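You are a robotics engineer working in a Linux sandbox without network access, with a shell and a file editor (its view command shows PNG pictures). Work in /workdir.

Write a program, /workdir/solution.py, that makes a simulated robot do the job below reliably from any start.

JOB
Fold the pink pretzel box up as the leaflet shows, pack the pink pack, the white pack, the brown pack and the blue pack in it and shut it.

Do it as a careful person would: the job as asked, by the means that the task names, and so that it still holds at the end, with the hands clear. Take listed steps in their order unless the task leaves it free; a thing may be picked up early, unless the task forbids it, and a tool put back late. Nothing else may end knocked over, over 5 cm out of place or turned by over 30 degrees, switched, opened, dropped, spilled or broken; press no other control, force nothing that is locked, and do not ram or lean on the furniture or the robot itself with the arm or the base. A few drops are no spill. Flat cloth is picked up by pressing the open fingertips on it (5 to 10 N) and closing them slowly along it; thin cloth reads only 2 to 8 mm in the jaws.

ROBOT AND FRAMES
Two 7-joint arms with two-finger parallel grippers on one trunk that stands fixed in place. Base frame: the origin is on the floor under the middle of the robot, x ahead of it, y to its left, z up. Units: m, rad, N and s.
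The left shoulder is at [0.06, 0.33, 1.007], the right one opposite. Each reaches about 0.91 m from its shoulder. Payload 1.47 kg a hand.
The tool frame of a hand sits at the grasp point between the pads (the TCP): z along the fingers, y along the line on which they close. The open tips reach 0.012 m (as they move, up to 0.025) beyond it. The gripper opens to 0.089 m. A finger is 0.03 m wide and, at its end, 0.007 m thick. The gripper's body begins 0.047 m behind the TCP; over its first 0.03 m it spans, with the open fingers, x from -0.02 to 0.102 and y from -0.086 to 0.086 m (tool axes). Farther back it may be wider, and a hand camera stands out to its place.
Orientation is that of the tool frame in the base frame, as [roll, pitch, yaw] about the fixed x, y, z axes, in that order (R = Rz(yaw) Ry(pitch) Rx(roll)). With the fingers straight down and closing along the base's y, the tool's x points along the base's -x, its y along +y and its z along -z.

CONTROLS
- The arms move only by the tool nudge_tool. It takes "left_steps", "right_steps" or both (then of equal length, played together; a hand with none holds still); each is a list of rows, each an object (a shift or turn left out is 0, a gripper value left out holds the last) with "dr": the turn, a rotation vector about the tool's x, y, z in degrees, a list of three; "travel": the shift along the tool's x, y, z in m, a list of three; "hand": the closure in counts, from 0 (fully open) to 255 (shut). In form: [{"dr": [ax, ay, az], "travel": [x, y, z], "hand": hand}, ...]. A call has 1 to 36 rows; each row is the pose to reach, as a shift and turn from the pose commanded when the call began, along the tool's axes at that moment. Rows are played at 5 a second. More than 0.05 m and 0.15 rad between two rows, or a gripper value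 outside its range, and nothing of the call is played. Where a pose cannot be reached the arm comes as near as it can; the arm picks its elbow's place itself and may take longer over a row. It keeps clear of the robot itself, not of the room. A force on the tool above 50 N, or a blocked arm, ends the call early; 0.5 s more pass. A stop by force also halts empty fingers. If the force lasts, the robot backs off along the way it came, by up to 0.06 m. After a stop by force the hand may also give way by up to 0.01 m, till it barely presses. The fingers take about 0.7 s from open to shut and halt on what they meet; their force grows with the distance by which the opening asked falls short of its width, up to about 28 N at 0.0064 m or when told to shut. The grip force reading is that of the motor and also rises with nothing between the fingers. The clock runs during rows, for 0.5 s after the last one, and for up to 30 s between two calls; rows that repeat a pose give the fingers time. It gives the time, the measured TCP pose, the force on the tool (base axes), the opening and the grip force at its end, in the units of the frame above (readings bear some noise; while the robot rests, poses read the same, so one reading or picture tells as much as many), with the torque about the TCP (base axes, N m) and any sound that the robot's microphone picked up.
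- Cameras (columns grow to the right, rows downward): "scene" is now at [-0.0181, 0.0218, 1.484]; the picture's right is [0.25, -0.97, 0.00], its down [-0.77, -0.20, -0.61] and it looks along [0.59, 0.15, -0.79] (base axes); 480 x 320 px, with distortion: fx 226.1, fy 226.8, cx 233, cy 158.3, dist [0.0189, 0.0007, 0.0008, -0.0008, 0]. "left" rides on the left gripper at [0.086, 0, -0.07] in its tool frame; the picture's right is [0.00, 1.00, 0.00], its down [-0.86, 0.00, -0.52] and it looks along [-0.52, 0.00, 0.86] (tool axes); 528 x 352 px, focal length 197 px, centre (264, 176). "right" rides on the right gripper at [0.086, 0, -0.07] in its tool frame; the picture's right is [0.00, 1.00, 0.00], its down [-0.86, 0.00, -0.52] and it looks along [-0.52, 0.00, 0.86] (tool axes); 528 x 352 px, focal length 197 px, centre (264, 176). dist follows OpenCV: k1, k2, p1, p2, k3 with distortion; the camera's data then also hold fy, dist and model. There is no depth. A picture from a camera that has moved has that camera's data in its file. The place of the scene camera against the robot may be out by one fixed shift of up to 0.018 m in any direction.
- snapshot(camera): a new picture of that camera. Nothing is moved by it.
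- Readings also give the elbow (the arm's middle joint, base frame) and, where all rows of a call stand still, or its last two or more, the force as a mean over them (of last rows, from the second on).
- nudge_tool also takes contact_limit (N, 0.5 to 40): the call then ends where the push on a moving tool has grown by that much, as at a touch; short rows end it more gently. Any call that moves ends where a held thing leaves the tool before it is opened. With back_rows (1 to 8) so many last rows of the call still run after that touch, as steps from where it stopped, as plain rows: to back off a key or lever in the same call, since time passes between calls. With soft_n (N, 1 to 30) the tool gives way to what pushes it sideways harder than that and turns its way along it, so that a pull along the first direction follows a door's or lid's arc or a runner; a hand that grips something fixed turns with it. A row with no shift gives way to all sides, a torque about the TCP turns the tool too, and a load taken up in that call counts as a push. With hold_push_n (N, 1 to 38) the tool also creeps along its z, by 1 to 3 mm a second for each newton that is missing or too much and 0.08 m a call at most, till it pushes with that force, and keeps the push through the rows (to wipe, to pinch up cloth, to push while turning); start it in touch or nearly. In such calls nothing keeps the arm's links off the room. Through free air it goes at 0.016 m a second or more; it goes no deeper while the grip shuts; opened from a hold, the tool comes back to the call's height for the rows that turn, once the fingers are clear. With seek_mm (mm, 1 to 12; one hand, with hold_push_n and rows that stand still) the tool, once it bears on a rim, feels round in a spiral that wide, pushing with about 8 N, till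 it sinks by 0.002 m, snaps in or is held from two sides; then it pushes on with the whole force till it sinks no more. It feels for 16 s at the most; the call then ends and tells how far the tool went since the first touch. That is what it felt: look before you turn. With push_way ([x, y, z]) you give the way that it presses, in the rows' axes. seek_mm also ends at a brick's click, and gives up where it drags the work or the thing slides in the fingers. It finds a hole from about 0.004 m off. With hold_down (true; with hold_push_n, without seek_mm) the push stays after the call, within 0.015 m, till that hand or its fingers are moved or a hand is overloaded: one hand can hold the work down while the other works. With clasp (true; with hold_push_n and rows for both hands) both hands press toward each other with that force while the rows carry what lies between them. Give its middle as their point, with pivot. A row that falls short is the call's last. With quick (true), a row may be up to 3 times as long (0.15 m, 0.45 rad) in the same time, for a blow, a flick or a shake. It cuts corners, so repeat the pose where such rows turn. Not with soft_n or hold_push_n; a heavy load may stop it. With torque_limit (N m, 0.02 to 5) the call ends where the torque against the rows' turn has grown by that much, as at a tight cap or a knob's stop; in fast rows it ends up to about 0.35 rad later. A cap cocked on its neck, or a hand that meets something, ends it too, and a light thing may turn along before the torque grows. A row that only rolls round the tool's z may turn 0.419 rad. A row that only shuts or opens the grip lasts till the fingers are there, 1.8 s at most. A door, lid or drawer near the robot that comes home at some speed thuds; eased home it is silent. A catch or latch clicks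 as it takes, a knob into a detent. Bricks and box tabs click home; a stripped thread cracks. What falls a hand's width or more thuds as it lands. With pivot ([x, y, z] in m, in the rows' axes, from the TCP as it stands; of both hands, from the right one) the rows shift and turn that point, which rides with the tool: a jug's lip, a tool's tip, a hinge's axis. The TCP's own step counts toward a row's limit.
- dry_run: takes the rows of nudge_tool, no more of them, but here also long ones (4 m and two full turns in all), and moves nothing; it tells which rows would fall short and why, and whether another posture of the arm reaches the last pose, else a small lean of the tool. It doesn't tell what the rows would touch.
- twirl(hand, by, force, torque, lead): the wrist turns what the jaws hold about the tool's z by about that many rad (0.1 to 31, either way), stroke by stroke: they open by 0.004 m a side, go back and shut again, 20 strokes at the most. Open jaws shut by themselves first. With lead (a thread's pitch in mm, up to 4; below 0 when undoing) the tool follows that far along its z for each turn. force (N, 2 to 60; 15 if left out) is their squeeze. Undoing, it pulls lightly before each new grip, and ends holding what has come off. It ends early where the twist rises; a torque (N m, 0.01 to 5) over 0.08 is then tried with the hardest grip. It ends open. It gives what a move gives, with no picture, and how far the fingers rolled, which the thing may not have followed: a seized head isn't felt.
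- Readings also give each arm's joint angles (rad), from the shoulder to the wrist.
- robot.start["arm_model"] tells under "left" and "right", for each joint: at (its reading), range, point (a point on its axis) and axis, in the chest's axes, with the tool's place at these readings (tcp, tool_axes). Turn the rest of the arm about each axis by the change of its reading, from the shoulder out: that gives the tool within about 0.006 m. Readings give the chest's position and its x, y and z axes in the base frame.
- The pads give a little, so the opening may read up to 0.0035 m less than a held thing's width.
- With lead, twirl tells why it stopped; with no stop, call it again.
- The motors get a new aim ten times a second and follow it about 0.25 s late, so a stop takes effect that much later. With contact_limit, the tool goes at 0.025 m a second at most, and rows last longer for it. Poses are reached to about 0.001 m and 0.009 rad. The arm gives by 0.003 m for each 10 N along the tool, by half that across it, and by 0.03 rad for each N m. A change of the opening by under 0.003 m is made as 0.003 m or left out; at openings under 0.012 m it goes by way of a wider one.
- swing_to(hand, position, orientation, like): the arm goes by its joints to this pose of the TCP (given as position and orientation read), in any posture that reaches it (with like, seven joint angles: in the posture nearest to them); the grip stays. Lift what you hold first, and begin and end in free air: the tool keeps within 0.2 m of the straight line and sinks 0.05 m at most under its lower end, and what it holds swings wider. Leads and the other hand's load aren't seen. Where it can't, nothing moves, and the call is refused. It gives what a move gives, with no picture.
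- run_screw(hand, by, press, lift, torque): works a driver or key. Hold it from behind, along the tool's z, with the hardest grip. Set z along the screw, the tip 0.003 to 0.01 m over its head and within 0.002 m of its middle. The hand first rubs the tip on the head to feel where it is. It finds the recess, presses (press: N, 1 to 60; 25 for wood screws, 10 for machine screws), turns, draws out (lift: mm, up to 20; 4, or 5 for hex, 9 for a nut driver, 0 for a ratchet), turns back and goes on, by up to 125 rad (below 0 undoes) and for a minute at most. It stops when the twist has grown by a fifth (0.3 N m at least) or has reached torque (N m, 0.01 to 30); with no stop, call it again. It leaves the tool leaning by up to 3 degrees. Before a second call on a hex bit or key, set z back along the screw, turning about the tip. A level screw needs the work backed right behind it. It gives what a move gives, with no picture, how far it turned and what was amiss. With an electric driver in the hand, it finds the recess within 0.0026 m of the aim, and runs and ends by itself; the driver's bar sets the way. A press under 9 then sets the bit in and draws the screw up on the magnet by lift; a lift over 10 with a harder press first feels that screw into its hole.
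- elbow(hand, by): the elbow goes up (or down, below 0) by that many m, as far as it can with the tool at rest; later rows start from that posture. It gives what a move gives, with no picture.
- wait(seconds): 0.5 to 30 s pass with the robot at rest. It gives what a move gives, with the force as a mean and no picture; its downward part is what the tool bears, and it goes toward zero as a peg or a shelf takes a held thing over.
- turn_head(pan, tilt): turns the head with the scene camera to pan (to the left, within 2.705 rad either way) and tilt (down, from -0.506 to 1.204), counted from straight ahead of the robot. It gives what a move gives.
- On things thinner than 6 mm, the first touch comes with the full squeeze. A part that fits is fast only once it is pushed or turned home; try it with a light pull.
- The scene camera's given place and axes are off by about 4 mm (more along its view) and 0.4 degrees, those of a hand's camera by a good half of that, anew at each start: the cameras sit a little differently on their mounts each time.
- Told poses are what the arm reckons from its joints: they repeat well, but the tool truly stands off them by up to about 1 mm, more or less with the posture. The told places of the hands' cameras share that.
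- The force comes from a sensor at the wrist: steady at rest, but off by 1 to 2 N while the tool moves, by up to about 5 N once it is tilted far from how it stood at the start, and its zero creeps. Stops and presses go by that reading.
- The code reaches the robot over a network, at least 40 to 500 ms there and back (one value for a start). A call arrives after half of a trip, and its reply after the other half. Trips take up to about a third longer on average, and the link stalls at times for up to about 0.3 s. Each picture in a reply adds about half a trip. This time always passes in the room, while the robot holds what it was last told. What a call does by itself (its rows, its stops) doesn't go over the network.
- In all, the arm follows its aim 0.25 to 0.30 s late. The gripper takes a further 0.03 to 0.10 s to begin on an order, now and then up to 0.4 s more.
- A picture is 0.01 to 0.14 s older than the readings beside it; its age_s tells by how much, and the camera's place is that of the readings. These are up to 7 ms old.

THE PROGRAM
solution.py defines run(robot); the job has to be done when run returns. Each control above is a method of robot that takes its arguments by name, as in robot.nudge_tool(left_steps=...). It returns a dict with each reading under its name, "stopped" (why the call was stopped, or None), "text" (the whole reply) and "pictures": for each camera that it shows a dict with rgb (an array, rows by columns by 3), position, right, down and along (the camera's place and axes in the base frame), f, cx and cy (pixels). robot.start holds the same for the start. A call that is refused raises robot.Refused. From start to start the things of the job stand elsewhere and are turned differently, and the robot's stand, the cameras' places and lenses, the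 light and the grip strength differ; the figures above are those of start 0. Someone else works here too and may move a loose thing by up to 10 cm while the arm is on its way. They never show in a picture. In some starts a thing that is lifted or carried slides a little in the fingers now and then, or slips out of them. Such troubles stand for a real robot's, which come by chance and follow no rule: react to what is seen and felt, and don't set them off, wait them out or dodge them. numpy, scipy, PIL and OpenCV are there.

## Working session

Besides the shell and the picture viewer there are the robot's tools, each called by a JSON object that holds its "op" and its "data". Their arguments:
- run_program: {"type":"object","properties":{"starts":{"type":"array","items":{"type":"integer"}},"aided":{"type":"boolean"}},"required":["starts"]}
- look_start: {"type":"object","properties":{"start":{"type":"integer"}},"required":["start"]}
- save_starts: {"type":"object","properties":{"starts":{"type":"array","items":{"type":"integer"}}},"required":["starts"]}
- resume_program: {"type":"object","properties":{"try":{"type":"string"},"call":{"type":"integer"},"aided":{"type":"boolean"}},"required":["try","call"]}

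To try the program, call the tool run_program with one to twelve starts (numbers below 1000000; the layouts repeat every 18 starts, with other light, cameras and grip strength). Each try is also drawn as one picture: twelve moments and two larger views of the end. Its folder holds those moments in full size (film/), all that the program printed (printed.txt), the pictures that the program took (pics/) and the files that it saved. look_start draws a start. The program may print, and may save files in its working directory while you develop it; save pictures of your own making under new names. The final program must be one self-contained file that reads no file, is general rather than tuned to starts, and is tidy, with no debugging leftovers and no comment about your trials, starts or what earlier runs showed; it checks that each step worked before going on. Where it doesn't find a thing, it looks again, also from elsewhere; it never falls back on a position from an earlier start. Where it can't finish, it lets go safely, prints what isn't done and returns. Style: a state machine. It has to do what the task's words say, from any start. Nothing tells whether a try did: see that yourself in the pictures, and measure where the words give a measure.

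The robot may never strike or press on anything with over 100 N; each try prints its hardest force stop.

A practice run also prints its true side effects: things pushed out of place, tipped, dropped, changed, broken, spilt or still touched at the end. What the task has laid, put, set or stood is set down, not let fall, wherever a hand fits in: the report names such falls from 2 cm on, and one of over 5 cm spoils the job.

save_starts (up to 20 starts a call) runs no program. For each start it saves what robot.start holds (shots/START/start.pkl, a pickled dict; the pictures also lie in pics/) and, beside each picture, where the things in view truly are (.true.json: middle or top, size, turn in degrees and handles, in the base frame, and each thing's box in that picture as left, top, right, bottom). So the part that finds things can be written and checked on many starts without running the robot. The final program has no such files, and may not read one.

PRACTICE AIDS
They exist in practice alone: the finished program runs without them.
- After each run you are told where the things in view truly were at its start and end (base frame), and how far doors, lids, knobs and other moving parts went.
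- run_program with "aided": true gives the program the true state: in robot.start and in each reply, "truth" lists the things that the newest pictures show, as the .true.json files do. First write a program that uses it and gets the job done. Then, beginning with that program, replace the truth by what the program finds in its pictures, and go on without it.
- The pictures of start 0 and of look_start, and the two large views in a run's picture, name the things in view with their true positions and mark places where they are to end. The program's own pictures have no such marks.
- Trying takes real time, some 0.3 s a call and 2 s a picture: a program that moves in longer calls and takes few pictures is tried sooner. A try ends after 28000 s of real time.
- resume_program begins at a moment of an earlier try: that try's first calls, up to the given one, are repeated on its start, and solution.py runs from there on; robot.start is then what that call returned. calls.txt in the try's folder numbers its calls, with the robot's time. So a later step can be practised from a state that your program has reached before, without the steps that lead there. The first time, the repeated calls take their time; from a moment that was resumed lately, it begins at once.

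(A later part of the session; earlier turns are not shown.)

```bash
cd /workdir; cat dev/skills.py
```

```text
# ---------------------------------------------------------------- holding and moving the box

def settle_on(arm, newtons):
    """Press down, and go on pressing while the other hand works."""
    for push in (newtons / 2, newtons):
        arm.press(push, -Z)
        arm.move(arm.shifted(arm.force * (0.7, 0.7, 0) * newtons / push))
    arm.press(newtons, -Z, rows=4, hold_down=True)


class Hold:
    """A way of pinning the box: which hand presses where, how it stands and how hard it presses."""

    def __init__(self, hand, point, axes, width, newtons):
        self.hand, self.point, self.axes, self.width, self.newtons = hand, np.array(point), axes, width, newtons

    def over(self, box, height):
        return box.pose(self.point + Z * height, self.axes, self.width)

    def apply(self, arm, box):
        arm.move(self.over(box, max(70 - self.point[2], 22)))
        arm.tare()
        arm.lower(self.over(box, 6))
        settle_on(arm, self.newtons)
        require(abs(arm.height - self.point[2]) < 6, f'the {self.hand} hand did not come down on the card')


FLOOR_FRONT = Hold('right', (0, -45, 3), grip_axes(0, 270, 35), 0, 28)
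FLOOR_BACK = Hold('left', (0, 45, 3), grip_axes(0, 90, 30), 0, 28)
BACK_EARS = Hold('left', (0, 88, 53), grip_axes(90), OPEN, 16)
FLOOR_MIDDLE = Hold('right', (40, -10, 1), grip_axes(0, 290, 8), 0, 30)
LID_FLAT = Hold('right', (0, 185, 3), grip_axes(0, 270, 25), 0, 25)
WALL_TOP = Hold('right', (0, -94.5, 54), grip_axes(270, 270, 12), OPEN, 12)


def drag(arm, box, goal):
    """Slide the open blank over the table under the finger tips."""
    at = lambda frame, z: frame.pose((0, 25, z), grip_axes(0), OPEN)
    arm.travel(at(box, 70))
    arm.tare()
    arm.lower(at(box, 6))
    arm.press(7, -Z)
    depth = arm.aim[2] - TABLE
    arm.move(*[at(box.toward(goal, share), depth) for share in np.linspace(0, 1.08, 6)], step=14, spin=3,
             hold_push_n=7 - arm.zero @ -Z)
    arm.withdraw()


def at_front_wall(box, z, width):
    return box.pose((0, -EAR, z), grip_axes(0), width)


def grip_front_wall(arm, box):
    arm.travel(at_front_wall(box, 70, 34))
    arm.tare()
    arm.lower(at_front_wall(box, 25, 34))
    arm.move(at_front_wall(box, 25, 0), at_front_wall(box, 25, 0), close=12)
    require(2.5 < arm.opening < 9, 'the front wall is not in the fingers')


def slide_by_front_wall(arm, box, goal):
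    arm.move(*[at_front_wall(box.toward(goal, share), 26, 0) for share in np.linspace(0, 1, 5)],
             at_front_wall(goal, 24.5, 0), step=10, spin=2.5)


def release_front_wall(arm):
    arm.move(arm.shifted(width=30), close=10)
    arm.move(arm.raised(110))


# ---------------------------------------------------------------- folding
# A `hinge` is a frame on a crease with x along the flat panel; r is the distance out from that crease.

def outer_pad(hinge, camera, r, z, lean, width=OPEN):
    """The pose that has the end of the outer finger's pad at r, z."""
    return hinge.pose(np.array([r, 0, z]) - turn(Y, lean) @ X * width / 2, grip_axes(camera, 0, lean), width)


def against_panel(length, degrees):
    """Where the end of an upright finger stands (r, z) when it holds a panel at that angle."""
    cos, sin = polar(1, degrees)
    if degrees <= 90:
        overlap = np.interp(degrees, (0, 30, 50, 70, 90), (0, 0, 2, 7, 14))
        return np.array([length * cos + CARD / 2 * sin, length * sin - overlap])
    return np.array([(length - 14) * cos + CARD / 2 * sin, (length - 14) * sin + CARD / 2 * (1 - cos)])


def fold_panel(arm, hinge, camera, length, last, overhang=False, narrow=OPEN):
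    """Carry a flat panel's edge up on a finger pad, and push the panel over to `last`, since card springs back."""
    lean = 6 if overhang else 4
    at = lambda r, z: outer_pad(hinge, camera, r, z, lean, np.interp(r, (-20, 15), (narrow, OPEN)))
    arm.travel(at(length + 7, 18))
    arm.tare()
    if overhang:
        arm.lower(at(length + 7, -4), at(length + 3, -4))
    else:
        arm.move(at(length + 5, 6), at(length + 4, 2), step=6)
        arm.press(3.5, -Z)
    arm.press(6, hinge.axes @ -X, rows=10)
    off_edge = lambda point: (point - at(length, 0)[0]) @ hinge.axes
    if not overhang and off_edge(arm.tip)[0] > -8:
        arm.press(14, -Z)
    offset = np.array([max(off_edge(arm.aim)[0], -10), off_edge(arm.tip)[2]])
    arm.move(*[at(*against_panel(length, a) + offset * np.interp(a, (45, 100), (1, 0)))
               for a in np.r_[0:40:4.5, 44:last:8, last]])
    arm.move(*[at(*against_panel(length, a)) for a in np.arange(last, 85, -15)], at(14, length - 5), at(16, length + 25))
    arm.resync()


def fold_ear(arm, box, side, end):
    """Sweep an ear round its crease into the box."""
    def at(degrees, lift=0.0):
        along, inward = polar(42, degrees)
        u = 92 - inward + np.interp(degrees, (40, 85), (PAD, -PAD))
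        z = np.interp(degrees, (20, 90, 150), (12, 30, 22))
        return box.pose((SIDES[side] * u, ENDS[end] * (EAR + along + 13), z + lift), grip_axes(0))
    arm.travel(at(-45, 60), height=90)
    arm.move(at(-45), step=15)
    arm.move(*[at(a) for a in np.linspace(-25, 168, 22)], step=12)
    arm.move(at(135), at(120, 65), step=15)


def straighten_side(arm, box, side):
    """Push a side that has sagged outward upright again."""
    at = lambda u, z: box.pose((SIDES[side] * (u + PAD), -50, z), grip_axes(0))
    arm.travel(at(124, 85), height=90)
    arm.move(at(124, 36), step=20)
    arm.move(at(86, 36), at(104, 40), step=10)
    arm.move(at(108, 90))


def scoop(arm, hinge, camera, length, last):
    """Get a finger pad under a row of panels where it overhangs the table, and swing the row up."""
    pad = lambda r, z, lean=20.0: outer_pad(hinge, camera, r, z, lean)
    arm.travel(pad(length + 10, 22))
    arm.tare()
    arm.lower(pad(length + 8, -10))
    arm.strained = True
    arm.move(pad(length - 3.5, -10), step=6)
    arm.move(*[pad(*polar(length - np.interp(a, (0, 40, 90), (4, 12, 17)), a), np.interp(a, (40, 90), (20, 0)))
               for a in np.r_[0:last:10, last]], step=12)


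def front_hinge(box, u=0.0):
    return box.child(u, -WALL, -90)


def raise_front_wall(arm, box):
    hinge = front_hinge(box, -64)
    scoop(arm, hinge, 90, 112, 102)
    arm.move(outer_pad(hinge, 90, 10, 95, 0), outer_pad(hinge, 90, 45, 88, 0), outer_pad(hinge, 90, 100, 80, 0),
             outer_pad(hinge, 90, 110, 130, 0), step=15)
    arm.resync()


def straddle(hinge, wall, inner, along, lean, width=None):
    """The inner finger's tip on the inner wall and the outer one's on the front wall, which stand at these angles."""
    tip = polar(54, wall) + polar(4.7, wall + min(inner - wall - 12, 90)) + polar(along, inner)
    tip += polar(CARD / 2, inner - 90) + (0, CARD / 2)
    normal, across = polar(1, wall - 90), polar(1, -lean)
    if width is None:
        width = (CARD / 2 - (tip - (0, CARD / 2)) @ normal) / (across @ normal)
    return outer_pad(hinge, 90, *(tip + across * width), lean, width)


def roll_inner_wall(arm, box):
    """Roll the inner wall over the front ears, and draw its tabs down to their slots."""
    hinge = front_hinge(box)
    at = lambda r, z, lean, width: outer_pad(hinge, 90, r, z, lean, width)
    arm.travel(at(122, 45, 45, 0))
    arm.move(at(75, 45, 45, 0), step=12)
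    arm.move(*[straddle(hinge, *state) for state in (
        (40, 85, 32, 45, 0), (65, 115, 32, 45, 30), (83, 140, 32, 45, 46), (89, 165, 33, 43), (90, 190, 35, 36),
        (90, 215, 36, 25), (90, 240, 36, 12), (90, 250, 36, 8), (90, 260, 36, 3), (90, 270, 36, 0))], step=8, close=6)
    pinch = lambda z, width: hinge.pose((-2.4, 0, z), grip_axes(90), width)
    arm.move(pinch(20, 0), pinch(20, 0))
    require(2.5 < arm.opening < 9, 'the inner wall did not come down against the front wall')
    arm.strained = True
    arm.move(pinch(8, 0), step=3)
    arm.move(pinch(8, 9), pinch(14, 26), close=9)
    arm.move(pinch(85, 26))
    arm.resync()


def press_tabs(arm, box, u):
    """Press on the wall's top, ever harder, until both tabs have clicked home."""
    over = lambda z: box.pose((u, -WALL + 2.4, z), grip_axes(0))
    arm.move(over(75))
    arm.tare()
    arm.move(over(60), step=4)
    for newtons in (10, 20, 29, 38):
        if arm.rig.clicks < 2:
            arm.press(newtons, -Z)
    arm.withdraw(75)


def tuck_ear(arm, box, side):
    """Pinch a back ear flat against its side, so that it springs back no further than square."""
    def at(degrees, z=24.0):
        along, across = polar(45, degrees)
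        return box.pose((SIDES[side] * (83 - across / 2), 86.5 + along + PAD, z), grip_axes(90), across + 5)
    arm.travel(at(60, 85), height=85)
    arm.move(at(60), step=15)
    arm.move(*[at(a) for a in range(70, 181, 10)], step=10, close=8)
    arm.move(*[at(a) for a in (160, 130, 100, 80)], at(80, 85), step=15, close=15)


def raise_back_wall(arm, box):
    """Scoop the lid up, pull the back wall upright by it, and lay the lid back for its wings to be folded."""
    hinge = box.child(-60, LID, 90)
    grip = lambda point, width=0.0: hinge.pose((point[0], 0, point[1]), grip_axes(-90), width)
    along_lid = lambda wall, lid, length: polar(54, wall) - (54, 0) + polar(length, lid)
    scoop(arm, hinge, -90, 212, 90)
    arm.move(outer_pad(hinge, -90, CARD / 2, 190, 0, 8), close=20)
    arm.move(grip((0, 190)), grip((0, 190)))
    arm.tare()
    arm.move(*[grip(along_lid(a, np.interp(a, (45, 90), (90, 104)), 178)) for a in range(20, 91, 10)], step=10)
    pull = hinge.axes @ turn(Y, -104) @ X
    arm.press(6, pull, rows=12)
    upright = arm.force @ pull < -3
    arm.move(*[grip(along_lid(wall, lid, 167) + (0, 17)) for wall, lid in
               ((75, 100), (55, 90), (35, 75), (20, 60), (10, 45), (5, 30), (2, 20))], step=14)
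    arm.move(arm.shifted(width=50), close=12)
    arm.resync()
    arm.move(arm.raised(185), step=15)
    require(upright, 'the back wall did not come up')


def swing_lid_over(arm, box):
    """Lift the lid by its overhanging corner, stand the back wall up, and ease the wings and the flap in."""
    at = lambda u, v, z, lean=35.0: box.pose((u, v, z), grip_axes(0, 90, lean))

    def behind_lid(u, wall, lid, along, lean):
        return at(u, *(WALL, 0) + polar(54, wall) + polar(along, wall + lid) + polar(6, wall + lid - 90), lean)
    arm.travel(at(-72, FLAP + 26, 22))
    arm.tare()
    arm.lower(at(-72, FLAP + 22, -17))
    arm.move(at(-72, FLAP + 2, -17), step=8)
    arm.move(*[behind_lid(*state) for state in
               ((-72, 0, 10, 160, 35), (-68, 5, 25, 152, 35), (-60, 15, 45, 148, 40), (-30, 25, 65, 140, 40))], step=12)
    arm.move(at(0, 135, 60), at(0, 128, 22), at(0, 108, 24), at(0, 94.5, 32), at(0, 94, 50), step=10)
    for state in ((42, 12, 35), (52, 18, 32), (62, 28, 28), (69, 45, 22), (74, 60, 16), (78, 70, 12), (83, 75, 8)):
        arm.move(behind_lid(0, 90, *state), step=6)
        require(np.linalg.norm(arm.force) < 12, 'the lid caught on something')


def press_lid_home(arm, box):
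    at = lambda v, z: box.pose((0, v, z), grip_axes(0))
    arm.move(at(-20, 70), at(-55, 68), step=8)
    arm.tare()
    arm.press(8, -Z, rows=12)
    shut = arm.height < 58
    arm.withdraw()
    require(shut, 'the lid did not go down')


# ---------------------------------------------------------------- handling the packs
# A pack's frame has x along its length; the fingers close across it.

GRIP_HEIGHT, SQUEEZED = 10.0, PACK[1] - 3


class Grip:
    """How a pack is held: the wrist's lean, and how far behind the pack's middle the fingers are."""

    def __init__(self, lean=0.0, behind=0.0):
        self.lean, self.behind = lean, behind

    def pose(self, place, lift, width):
        z = GRIP_HEIGHT + lift + 5 * math.sin(math.radians(self.lean))
        return place.pose((-self.behind, 0, z), grip_axes(0, 180, self.lean), width)

    def suits(self, arm, place):
        return all(arm.reaches(self.pose(place, lift, SQUEEZED)) for lift in (0, 100))


def take_pack(arm, place, grip):
    arm.move(grip.pose(place, 20, 64), close=40)
    arm.tare()
    arm.move(grip.pose(place, 0, 64), step=6, contact_limit=4)
    require(arm.height < PACK[2] - 3, 'a finger came down on the pack')
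    arm.move(arm.shifted(width=SQUEEZED), arm.shifted(width=SQUEEZED), close=8)
    require(abs(arm.opening - PACK[1]) < 2.2, 'the pack is not in the fingers')
    arm.carrying = True


def set_pack_down(arm, place, grip, floor=0.0):
    arm.tare()
    arm.move(grip.pose(place, floor, SQUEEZED), step=8, contact_limit=3)
    require(arm.height < GRIP_HEIGHT + floor + 12, 'the pack came down on something')
    arm.carrying = False
    arm.move(arm.shifted(width=58), arm.shifted(width=58), arm.shifted(Z * 30, 58), step=12)


def push_pack(arm, place, by):
    """Push a pack that lies in the box sideways, to its left or (below 0) its right."""
    side = math.copysign(1, by)
    at = lambda y, z, width=0.0: place.pose((0, y, z), grip_axes(0), width)
    arm.move(at(-side * 10, 60, 30), at(-side * 46, 45), at(-side * 46, 30), step=15)
    arm.lower(at(-side * 46, 9))
    arm.move(at(by - side * 39.5, 9), at(by - side * 46, 9), step=6)
```

```bash
cd /workdir; cat dev/job.py; cat dev/dbg.py; cat dev/mk.sh
```

```text
# ---------------------------------------------------------------- the job

STEPS = {'fold_sides': 'the sides are not up', 'fold_ears': 'the ears are not in',
         'raise_front': 'the front wall is not up', 'lock_front': 'the inner wall is not in its slots',
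         'raise_back': 'the back wall is not up', 'fold_wings': 'the wings and the flap are not in',
         'fill': 'not every pack is in the box', 'shut': 'the lid is not shut'}
TRAY = {'far side': 90, 'near side': 90, 'front wall': 90, 'wall top': 87, 'inner wall': 93,
        'far front ear': 90, 'near front ear': 90}
# colour: where it is set down in the box (u, v, heading), how far it is pushed aside, where it is gripped
STOWAGE = {'pink': ((22, -33, 90), -23, 0), 'white': ((-34, -21, 0), -23, 0),
           'brown': ((-22, 39, 90), 23, 0), 'blue': ((24, 47, 0), 0, 22)}
MOST_SETBACKS = 10


class Job:
    """The state machine. Each state gives the next one; after a setback it goes on with a new survey."""

    def __init__(self, robot):
        self.rig = Rig(robot)
        self.left, self.right = self.rig.left, self.rig.right
        self.todo, self.to_stow = list(STEPS), list(STOWAGE)
        self.box, self.table, self.packs = Box(500, 150, 0), None, {}
        self.hold, self.calibrated = None, False

    def run(self):
        state, setbacks = self.survey, 0
        while state:
            try:
                state = state()
            except Setback as reason:
                setbacks += 1
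                print(f'{state.__name__}: {reason}')
                self.let_go()
                state = self.survey if setbacks < MOST_SETBACKS else None
        print('Not done: ' + ', '.join(STEPS[step] for step in self.todo) + '.' if self.todo else 'Done.')

    def next_step(self):
        return getattr(self, self.todo[0])

    def step_done(self):
        self.todo.pop(0)
        return self.next_step() if self.todo else None

    def let_go(self):
        """Put down what is held and lift both hands clear, whatever has happened."""
        self.hold = None
        for arm in (self.right, self.left):
            for action in (self.put_down, self.open_up, lambda arm: arm.withdraw(150)):
                try:
                    action(arm)
                except Setback as reason:
                    print(f'letting go: {reason}')

    def put_down(self, arm):
        carrying, arm.carrying = arm.carrying, False
        if carrying and arm.opening > SQUEEZED + 0.8:
            arm.move(arm.shifted(Z * (GRIP_HEIGHT - arm.height)), step=8, contact_limit=3)

    def open_up(self, arm):
        if arm.opening > arm.width + 0.8:
            arm.move(arm.shifted(width=min(arm.opening + 10, OPEN)), close=8)

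    # ------------------------------------------------------------ where things are and where they belong

    @property
    def locked(self):
        return 'lock_front' not in self.todo

    @property
    def loose(self):
        return [name for name, angle in self.box.angles.items() if angle and not (self.locked and name in TRAY)]

    def station(self, locked):
        """Where the box is worked on: there the panels that are to be lifted next overhang the table's edge."""
        inward, y, yaw = (135, 20, 18) if locked else (88, 130, -14)
        return Frame(self.table.edge + inward, min(y, self.table.left_end - 375), yaw)

    def check_box(self, sight, held=False):
        """Follow the box in a new picture."""
        box = fit_box(self.box, [sight], self.loose, 2.0 if held else 20.0)
        require(box or held, 'the box is not where it was')
        self.box = box or self.box
        return sight

    def stand_by(self, arm):
        """Wait beside the box, looking at it."""
        arm.travel(self.box.pose((10, 290 if arm is self.left else -190, 165), grip_axes(0), arm.width))
        return arm.look()

    def unpin(self):
        if self.hold:
            arm, self.hold = getattr(self, self.hold.hand), None
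            arm.withdraw()
            self.stand_by(arm)

    def pin(self, hold):
        """Have one hand pin the box in this way; gives the other hand."""
        arm, other = (self.left, self.right) if hold.hand == 'left' else (self.right, self.left)
        if self.hold is not hold:
            self.unpin()
            self.check_box(self.stand_by(other))
            arm.travel(hold.over(self.box, 110 - hold.point[2]))
            self.check_box(other.look())
            require(self.box.near(self.station(self.locked), 14, 3), 'the box has moved')
            hold.apply(arm, self.box)
            self.hold = hold
            self.check_box(other.look())
        return other

    # ------------------------------------------------------------ getting ready

    def survey(self):
        """Find the table, the box and the packs."""
        sights = []
        for x, spread in ((500, 0), (640, -60), (430, 120)):
            for arm, y in ((self.left, 290 + spread), (self.right, -230 - spread)):
                arm.travel(BASE.pose((x, y, 285), grip_axes(0, 180, 25)), height=240)
            sights += [self.left.look(), self.right.look()]
            box = self.find_box(sights[-2:])
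            if box is None:
                continue
            self.box = box
            if not self.calibrated:
                self.calibrate(sights[-2:])
            self.table = Table(sights)
            self.packs = find_packs(sights, self.box, self.table)
            if set(self.to_stow) <= set(self.packs):
                return self.clear
        raise Setback('the box or a pack was not found')

    def find_box(self, sights):
        box = search_box(self.box, sights)
        fitted = fit_box(box, sights, self.loose)
        if fitted is None:
            for name in ('back wall', 'lid', 'front wall', 'far side', 'near side', 'far wing', 'near wing', 'flap'):
                if not (self.locked and name in TRAY):
                    box = read_fold(box, sights, name)
            fitted = fit_box(search_box(box, sights), sights, [name for name in PANELS if box.angles[name]])
        return fitted

    def calibrate(self, sights):
        """Find how the hand cameras sit on their mounts, from views of the blank from several sides."""
        for arm, v, heading in ((self.left, 200, 90), (self.left, -10, -90), (self.right, -140, -90)):
            x, y, _ = self.box.world((0, v, 0))
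            if arm is self.right:
                self.left.travel(BASE.pose((430, 450, 240), grip_axes(0)))
                y = min(y, 60)
            arm.travel(BASE.pose((min(x - 30, 540), y, 200), grip_axes(heading)))
            sights = sights + [arm.look()]
        box = fit_box(self.box, sights, mounts=(self.left.mount, self.right.mount))
        if box is None:
            self.left.mount[:] = self.right.mount[:] = 0
            raise Setback('the views of the blank do not agree')
        self.box, self.calibrated = box, True

    def work_area(self):
        """A map of all that the box and the fingers will still sweep over."""
        stops = [self.box] + [self.station(locked) for locked in (False, True)[self.locked:]]
        areas = []
        for start, end in zip(stops, stops[1:]):
            front = -135 if end.yaw == stops[-1].yaw else -228
            areas += [rectangle(start.toward(end, share), (-160, 160), (front, 380)) for share in np.linspace(0, 1, 8)]
        return on_map(areas) > 0

    def parking_place(self, name, grip, heading):
        """The nearest bare place for that pack that is out of the way and within easy reach."""
        footprint = lambda place, more: rectangle(place, (-37 - more, 37 + more), (-26 - more, 26 + more))
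        others = on_map([footprint(place, 12) for other, place in self.packs.items() if other != name]) > 0
        free = self.table.bare & ~others & ~self.work_area()
        xs, ys, _ = np.moveaxis(table_grid(MAP_X, MAP_Y, 0), -1, 0)
        shoulder, pack = self.right.kinematics.shoulder, self.packs[name]
        handy = (np.hypot(xs - shoulder[0], ys - shoulder[1]) < 660) & (xs < self.table.edge + 260)
        options = []
        for yaw, room in ((0, (17, 19)), (90, (17, 17)), (-90, (17, 17))):
            fits = cv2.erode(free.astype(np.uint8), np.ones(room, np.uint8), borderValue=0) > 0
            cost = np.hypot(xs - pack.x, ys - pack.y) + 4 * np.maximum(self.table.edge + 80 - xs, 0) + abs(yaw - heading) / 3
            options += [(cost[i, j], Frame(xs[i, j], ys[i, j], yaw)) for i, j in np.argwhere(fits & handy)]
        tried = []
        for _, place in sorted(options, key=lambda option: option[0]):
            if not any(place.near(other, 25, 1) for other in tried):
                if grip.suits(self.right, place) and Grip().suits(self.right, place):
                    return place
                tried.append(place)
        raise Setback(f'there is no room for the {name} pack')

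    def plan_grip(self, place, behind=0.0, leans=(0, 15, 30, 42)):
        """The end of the pack to turn the camera to, and the grip, that keep the hand back from the table's rear."""
        shoulder = self.right.kinematics.shoulder
        outward = math.degrees(math.atan2(place.y - shoulder[1], place.x - shoulder[0]))
        body = np.array([(x, y, -70) for x, y in ((102, -35), (102, 35), (0, -86), (0, 86))])
        options = []
        for lean in leans:
            for end in (0, 180):
                grip, turned = Grip(lean, behind), Frame(place.x, place.y, (place.yaw + end + 180) % 360 - 180)
                askew = abs((turned.yaw - outward + 180) % 360 - 180)
                tip, R, _ = grip.pose(turned, 0, SQUEEZED)
                rear = ((tip + body @ R.T) @ (1, 0, -0.45)).max() + 0.45 * TABLE - self.table.edge
                if askew < 125 and grip.suits(self.right, turned):
                    options.append((max(rear, 345) + 0.3 * lean + 0.02 * askew, turned, grip))
        require(options, 'a pack is out of reach')
        return min(options, key=lambda option: option[0])[1:]

    def pick_up(self, name, place, grip):
        """Close in on a pack, looking again on the way, and grip it."""
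        self.right.travel(grip.pose(place, 100, 64))
        for lift, within in ((40, 30), (40, 8), (40, 8)):
            seen = refine_pack(self.right.look(), self.box, place, within)
            require(seen, f'the {name} pack is not where it was')
            arrived, place = self.right.height < 60 and seen.near(place, 3, 5), seen
            if arrived:
                break
            self.right.move(grip.pose(place, lift, 64))
        self.packs[name] = place
        take_pack(self.right, place, grip)

    def clear(self):
        """Move every pack that is in the way, or awkward to reach, to a bare place."""
        busy = self.work_area()
        for name in sorted(self.to_stow, key=lambda name: self.packs[name].x):
            pack = self.packs[name]
            if np.any(on_map([rectangle(pack, (-37, 37), (-26, 26))])[busy]) or not self.handy(pack):
                place, grip = self.plan_grip(pack)
                goal = self.parking_place(name, grip, place.yaw)
                self.left.travel(BASE.pose((400, 480, 240), grip_axes(0))) if self.left.aim[1] < 470 else None
                self.pick_up(name, place, grip)
                self.right.move(self.right.raised(55))
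                self.right.travel(grip.pose(goal, 30, SQUEEZED), height=55)
                set_pack_down(self.right, goal, grip)
                self.packs[name] = goal
        return self.align

    def handy(self, pack):
        return np.hypot(*(pack.origin - self.right.kinematics.shoulder)[:2]) < 680 and pack.x < self.table.edge + 290

    def align(self):
        """Bring the box to its station."""
        goal = self.station(self.locked)
        arm, other = (self.right, self.left) if self.locked else (self.left, self.right)
        self.unpin()
        other.travel(BASE.pose((400, 480 if other is self.left else -330, 240), grip_axes(0), other.width))
        for _ in range(7):
            if self.locked:
                self.check_box(self.stand_by(arm))
            else:
                arm.travel(self.box.pose((10, 60, 190), grip_axes(0), OPEN))
                self.check_box(arm.look())
            if self.box.near(goal, 6, 1.2):
                return self.next_step()
            if self.locked:
                grip_front_wall(arm, self.box)
                slide_by_front_wall(arm, self.box, goal)
                release_front_wall(arm)
                self.box = self.box.at(goal)
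            else:
                drag(arm, self.box, goal)
                arm.move(arm.raised(190))
                self.box = search_box(self.box.at(goal), [arm.look()])
        raise Setback('the box would not come to its station')

    # ------------------------------------------------------------ the leaflet's steps

    def fold(self, name, hinge, camera, length, last, enough, **how):
        """Fold one panel with the left hand until it is seen to stay up."""
        for _ in range(5):
            if self.box.angles[name] >= enough:
                return
            fold_panel(self.left, hinge(), camera, length, last, **how)
            self.left.move(hinge().pose((8, 0, 150), grip_axes(camera), OPEN))
            sight = self.left.look()
            self.box = read_fold(self.box.folded({name: last / 2}), [sight], name)
            self.check_box(sight, held=True)
        require(self.box.angles[name] >= enough, f'the {name} would not stay up')

    def fold_sides(self):
        self.pin(FLOOR_FRONT)
        for side, s in SIDES.items():
            self.fold(side + ' side', lambda: self.box.child(s * SIDE, 40, 90 - 90 * s), 90 * s, 54, 149, 48,
                      overhang=side == 'near')
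        return self.step_done()

    def fold_ears(self):
        for end, hold in (('back', FLOOR_FRONT), ('front', FLOOR_BACK)):
            for _ in range(3):
                out = [side for side in SIDES if self.box.angles[f'{side} {end} ear'] < 55]
                if not out:
                    break
                arm = self.pin(hold)
                arm.move(arm.shifted(width=0), close=45)
                for side in out:
                    fold_ear(arm, self.box, side, end)
                    self.box = self.box.folded({f'{side} {end} ear': 83, side + ' side': 58})
                sight = self.stand_by(arm)
                for side in out:
                    self.box = read_fold(self.box, [sight], f'{side} {end} ear')
                self.check_box(sight, held=True)
            require(all(self.box.angles[f'{side} {end} ear'] >= 55 for side in SIDES), f'a {end} ear would not stay in')
        return self.step_done()

    def square_sides(self):
        """Stand the sides upright and keep them so by pressing on the back ears."""
        if self.hold is not BACK_EARS:
            arm = self.pin(FLOOR_BACK)
            arm.move(arm.shifted(width=0), close=45)
            for side in SIDES:
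                straighten_side(arm, self.box, side)
                self.box = self.box.folded({side + ' side': 74})
            self.stand_by(arm)
            self.pin(BACK_EARS)
            self.box = self.box.folded({'far side': 90, 'near side': 90})

    def raise_front(self):
        self.square_sides()
        for _ in range(3):
            raise_front_wall(self.right, self.box)
            sight = self.stand_by(self.right)
            self.box = read_fold(self.box.folded({'front wall': 45, 'wall top': 8}), [sight], 'front wall')
            self.check_box(sight, held=True)
            if self.box.angles['front wall'] > 25:
                return self.step_done()
        raise Setback('the front wall would not stay up')

    def lock_front(self):
        self.square_sides()
        self.rig.clicks = 0
        self.box = self.box.folded({'front wall': 50, 'wall top': 50, 'inner wall': 45})
        roll_inner_wall(self.right, self.box)
        for u in (0, 45, -45):
            if self.rig.clicks < 2:
                press_tabs(self.right, self.box, u)
        self.box = self.box.folded(TRAY)
        self.stand_by(self.right)
        require(self.rig.clicks >= 2, 'the tabs did not click home')
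        self.step_done()
        return self.align

    def raise_back(self):
        self.check_box(self.stand_by(self.left))
        grip_front_wall(self.right, self.box)
        for side in SIDES:
            tuck_ear(self.left, self.box, side)
            self.box = self.box.folded({side + ' back ear': 90})
        self.stand_by(self.left)
        release_front_wall(self.right)
        self.pin(FLOOR_MIDDLE)
        raise_back_wall(self.left, self.box)
        self.box = self.box.folded({'back wall': 3, 'lid': 8, 'flap': 34})
        return self.step_done()

    def fold_wings(self):
        self.pin(LID_FLAT)
        self.box = self.box.folded({'back wall': 0, 'lid': 0})
        for side, s in SIDES.items():
            self.fold(side + ' wing', lambda: self.box.child(s * WING, 255, 90 - 90 * s), 90 * s, 46, 175, 80,
                      overhang=side == 'near')
        self.fold('flap', lambda: self.box.child(15, FLAP, 90), -90, 45, 175, 80, narrow=40)
        self.stand_by(self.left)
        self.unpin()
        return self.step_done()

    def fill(self):
        if not self.to_stow:
            return self.step_done()
        arm, name = self.right, self.to_stow[0]
        spot, push, behind = STOWAGE[name]
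        self.left.travel(BASE.pose((400, 480, 240), grip_axes(0))) if self.left.aim[1] < 470 else None
        place, grip = self.plan_grip(self.packs[name], behind, leans=(0,))
        self.pick_up(name, place, grip)
        arm.travel(grip.pose(self.box.child(*spot), 75, SQUEEZED), height=85)
        self.check_box(arm.look())
        goal = self.box.child(*spot)
        arm.move(grip.pose(goal, 60, SQUEEZED))
        set_pack_down(arm, goal, grip, CARD)
        if push:
            push_pack(arm, goal, push)
        arm.move(arm.raised(110))
        goal = goal.child(0, push, 0)
        seen = refine_pack(arm.look(), self.box, goal, 15, CARD)
        require(seen and seen.distance(goal) < 8, f'the {name} pack is not in its place')
        self.to_stow.pop(0)
        return self.fill

    def shut(self):
        self.pin(WALL_TOP)
        swing_lid_over(self.left, self.box)
        self.hold = None
        self.right.move(*[self.right.shifted(self.box.axes @ by) for by in ((0, -4, 9), (0, -20, 40), (0, -110, 80))], step=10)
        self.right.resync()
        self.box = self.box.folded({'back wall': 88, 'lid': 89, 'flap': 90})
        press_lid_home(self.left, self.box)
        self.stand_by(self.left)
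        sight = self.stand_by(self.right)
        self.box = read_fold(self.box, [sight], 'lid')
        require(self.box.angles['lid'] > 82, 'the lid sprang open')
        return self.step_done()


def run(robot):
    Job(robot).run()


# ================================================================ debugging wrapper (not in the final program)
import pickle, traceback, sys, time
np.set_printoptions(suppress=True, precision=1, linewidth=200)
LOG = open('log.txt', 'w'); SEEN = {}; SHOTS = []; J = [None]; CALLS = [0]
NAMES = {'left side': 'near side', 'right side': 'far side', 'lid flap': 'flap', 'left lid wing': 'near wing', 'right lid wing': 'far wing',
         **{f'{a} {e} ear': f'{b} {e} ear' for a, b in (('left', 'near'), ('right', 'far')) for e in ENDS}}
def log(*a): print(*a, file=LOG, flush=True)
def short(n): return ''.join(w[0] for w in n.split()) if ' ' in n else n[:2]
def truth():
    return {NAMES.get(n, n): t for t in J[0].rig.reply.get('truth', []) for n in [t['name'].replace('pink pretzel box ', '')]}
def true_pose():
    T = truth()
    if 'pink pretzel box' not in T: return None
    t = T['pink pretzel box']; A = [(0, 0)]; B = [t['centre'][:2]]
    for n, uv in (('back wall', (0, WALL)), ('front wall', (0, -WALL)), ('far side', (SIDE, 0)), ('near side', (-SIDE, 0))):
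        if n in T: A.append(uv); B.append(T[n]['pivot'][:2])
    A = np.array(A, float) @ (1, 1j); B = np.array(B) * 1000 @ (1, 1j)
    r = np.vdot(A - A.mean(), B - B.mean()); r = r / abs(r) if len(A) > 2 else np.exp(1j * math.radians(t['yaw'])); c = B.mean() - r * A.mean()
    return Frame(c.real, c.imag, math.degrees(np.angle(r)))
def changes():
    out = []
    for n, t in truth().items():
        if 'now' in t and n in PANELS and abs(t['now'] - SEEN.get(n, 0)) > 2.5: SEEN[n] = t['now']; out.append(f"{short(n)}={t['now']:.0f}")
    return ' '.join(out)
def fr(f): return 'None' if f is None else f'[{f.x:.0f} {f.y:.0f} {f.yaw:.1f}]'
_call = Rig.call
def call(self, control, **a):
    CALLS[0] += 1
    if control in ('nudge_tool', 'swing_to'): who = sys._getframe(2).f_code.co_name + '<' + sys._getframe(3).f_code.co_name
    r = _call(self, control, **a)
    if control in ('nudge_tool', 'swing_to'):
        arm = self.left if 'left_steps' in a or a.get('hand') == 'left' else self.right; b = J[0].box
        log(f"   #{CALLS[0]} t{r['time_s']:.0f} {arm.hand[0]} {who} {b.local(arm.tip)} F{arm.force @ b.axes} w{arm.opening:.1f}", changes(), (r['stopped'] or '')[:90], r.get('heard') or '')
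        r.pop('heard', None)
    return r
Rig.call = call
_look = Arm.look
def look(self):
    s = _look(self); p = self.rig.reply['pictures'][self.hand]; s.index = len(SHOTS)
    SHOTS.append(dict({k: v for k, v in p.items() if k != 'rgb'}, rgb=cv2.imencode('.png', np.asarray(p['rgb'], np.uint8))[1], hand=self.hand, mount=self.mount.copy(),
                      truth=self.rig.reply.get('truth'), box=(J[0].box.x, J[0].box.y, J[0].box.yaw, dict(J[0].box.angles)), call=CALLS[0]))
    return s
Arm.look = look
_fit = fit_box
def fit_box(box, sights, loose=(), *a, **k):
    b = _fit(box, sights, loose, *a, **k); t = true_pose(); T = truth()
    log('  FIT', [s.index for s in sights], fr(b), getattr(b, 'agreement', ''), 'err', '' if not (b and t) else f'{t.local(b.origin)[:2]} {b.yaw - t.yaw:.1f}',
        ' '.join(f"{short(n)}={b.angles[n]:.0f}" + (f"({T[n]['now']:.0f})" if n in T else '') for n in loose) if b else fr(t), changes())
    return b
_read = read_fold
def read_fold(box, sights, name):
    b = _read(box, sights, name); T = truth(); log('  READ', [s.index for s in sights], name, b.angles[name], T[name]['now'] if name in T else ''); return b
_refine = refine_pack
def refine_pack(sight, box, place, *a):
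    p = _refine(sight, box, place, *a); ts = [Frame(t['centre'][0] * 1000, t['centre'][1] * 1000, t['yaw'] + 90) for n, t in truth().items() if n.endswith('pack')]
    t = min(ts, key=place.distance) if ts else None; log('  PACK', sight.index, 'guess', fr(place), 'seen', fr(p), 'true', fr(t)); return p
def staged(name):
    f = getattr(Job, name)
    def g(self):
        j = self; log(f"STATE {name} #{CALLS[0]} t{self.rig.reply['time_s']:.0f}")
        pickle.dump(dict(todo=j.todo, to_stow=j.to_stow, box=(j.box.x, j.box.y, j.box.yaw, j.box.angles), table=j.table and vars(j.table), packs={n: (p.x, p.y, p.yaw) for n, p in j.packs.items()},
                         hold=[k for k, v in globals().items() if isinstance(v, Hold) and v is j.hold], calibrated=j.calibrated, state=name, model={k: j.rig.robot.start[k] for k in ('arm_model', 'chest position')},
                         arms=[(a.aim, a.aim_axes, a.width, a.zero, a.mount, a.strained) for a in (j.left, j.right)]), open(f'state_{CALLS[0]}_{name}.pkl', 'wb'))
        if name in STOP_AT: return None
        try: out = f(self)
        except Setback as e: log('SETBACK', name, e); print('SETBACK', end=' '); FAILS.append(1); assert len(FAILS) <= MAX_FAILS, 'too many'; raise
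        if name == 'survey': log('  table', j.table.edge, j.table.left_end, {n: fr(p) for n, p in j.packs.items()}, j.left.mount, j.right.mount)
        return out
    g.__name__ = name; setattr(Job, name, g)
FAILS = []; STOP_AT = (); MAX_FAILS = 2; RESUME = None
for n in ('survey', 'clear', 'align', *STEPS): staged(n)
def run(robot):
    s = RESUME and pickle.loads(RESUME)
    if s: robot.start.update(s['model']); CALLS[0] = RESUME_CALL
    j = J[0] = Job(robot)
    if s:
        j.todo, j.to_stow, j.box, j.calibrated = s['todo'], s['to_stow'], Box(*s['box']), s['calibrated']
        if s['table']: j.table = Table.__new__(Table); vars(j.table).update(s['table'])
        j.packs = {n: Frame(*p) for n, p in s['packs'].items()}; j.hold = globals()[s['hold'][0]] if s['hold'] else None
        for a, v in zip((j.left, j.right), s['arms']): a.aim, a.aim_axes, a.width, a.zero, a.mount, a.strained = v
        first = [getattr(j, s['state'])]; survey = j.survey
        def entry():
            if first: return first.pop()()
            return survey()
        entry.__name__ = 'survey'; j.survey = entry
    try: j.run()
    except Exception: log(traceback.format_exc()); print(traceback.format_exc()[-400:])
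    pickle.dump(SHOTS, open('shots.pkl', 'wb')); log('END', j.rig.reply['time_s'], j.todo)
#!/bin/bash
# mk.sh final | mk.sh ["extra python"] [state pickle]
cd /workdir; cat dev/core.py dev/eyes.py dev/skills.py dev/job.py > solution.py
if [ "$1" != final ]; then cat dev/dbg.py >> solution.py; echo -e "$1" >> solution.py
  if [ -n "$2" ]; then python3 -c "import sys,re;f=sys.argv[1];print('RESUME =',open(f,'rb').read());print('RESUME_CALL =',re.search(r'state_(\d+)',f).group(1))" $2 >> solution.py; fi
fi
python3 -c "import ast;ast.parse(open('solution.py').read())"
```

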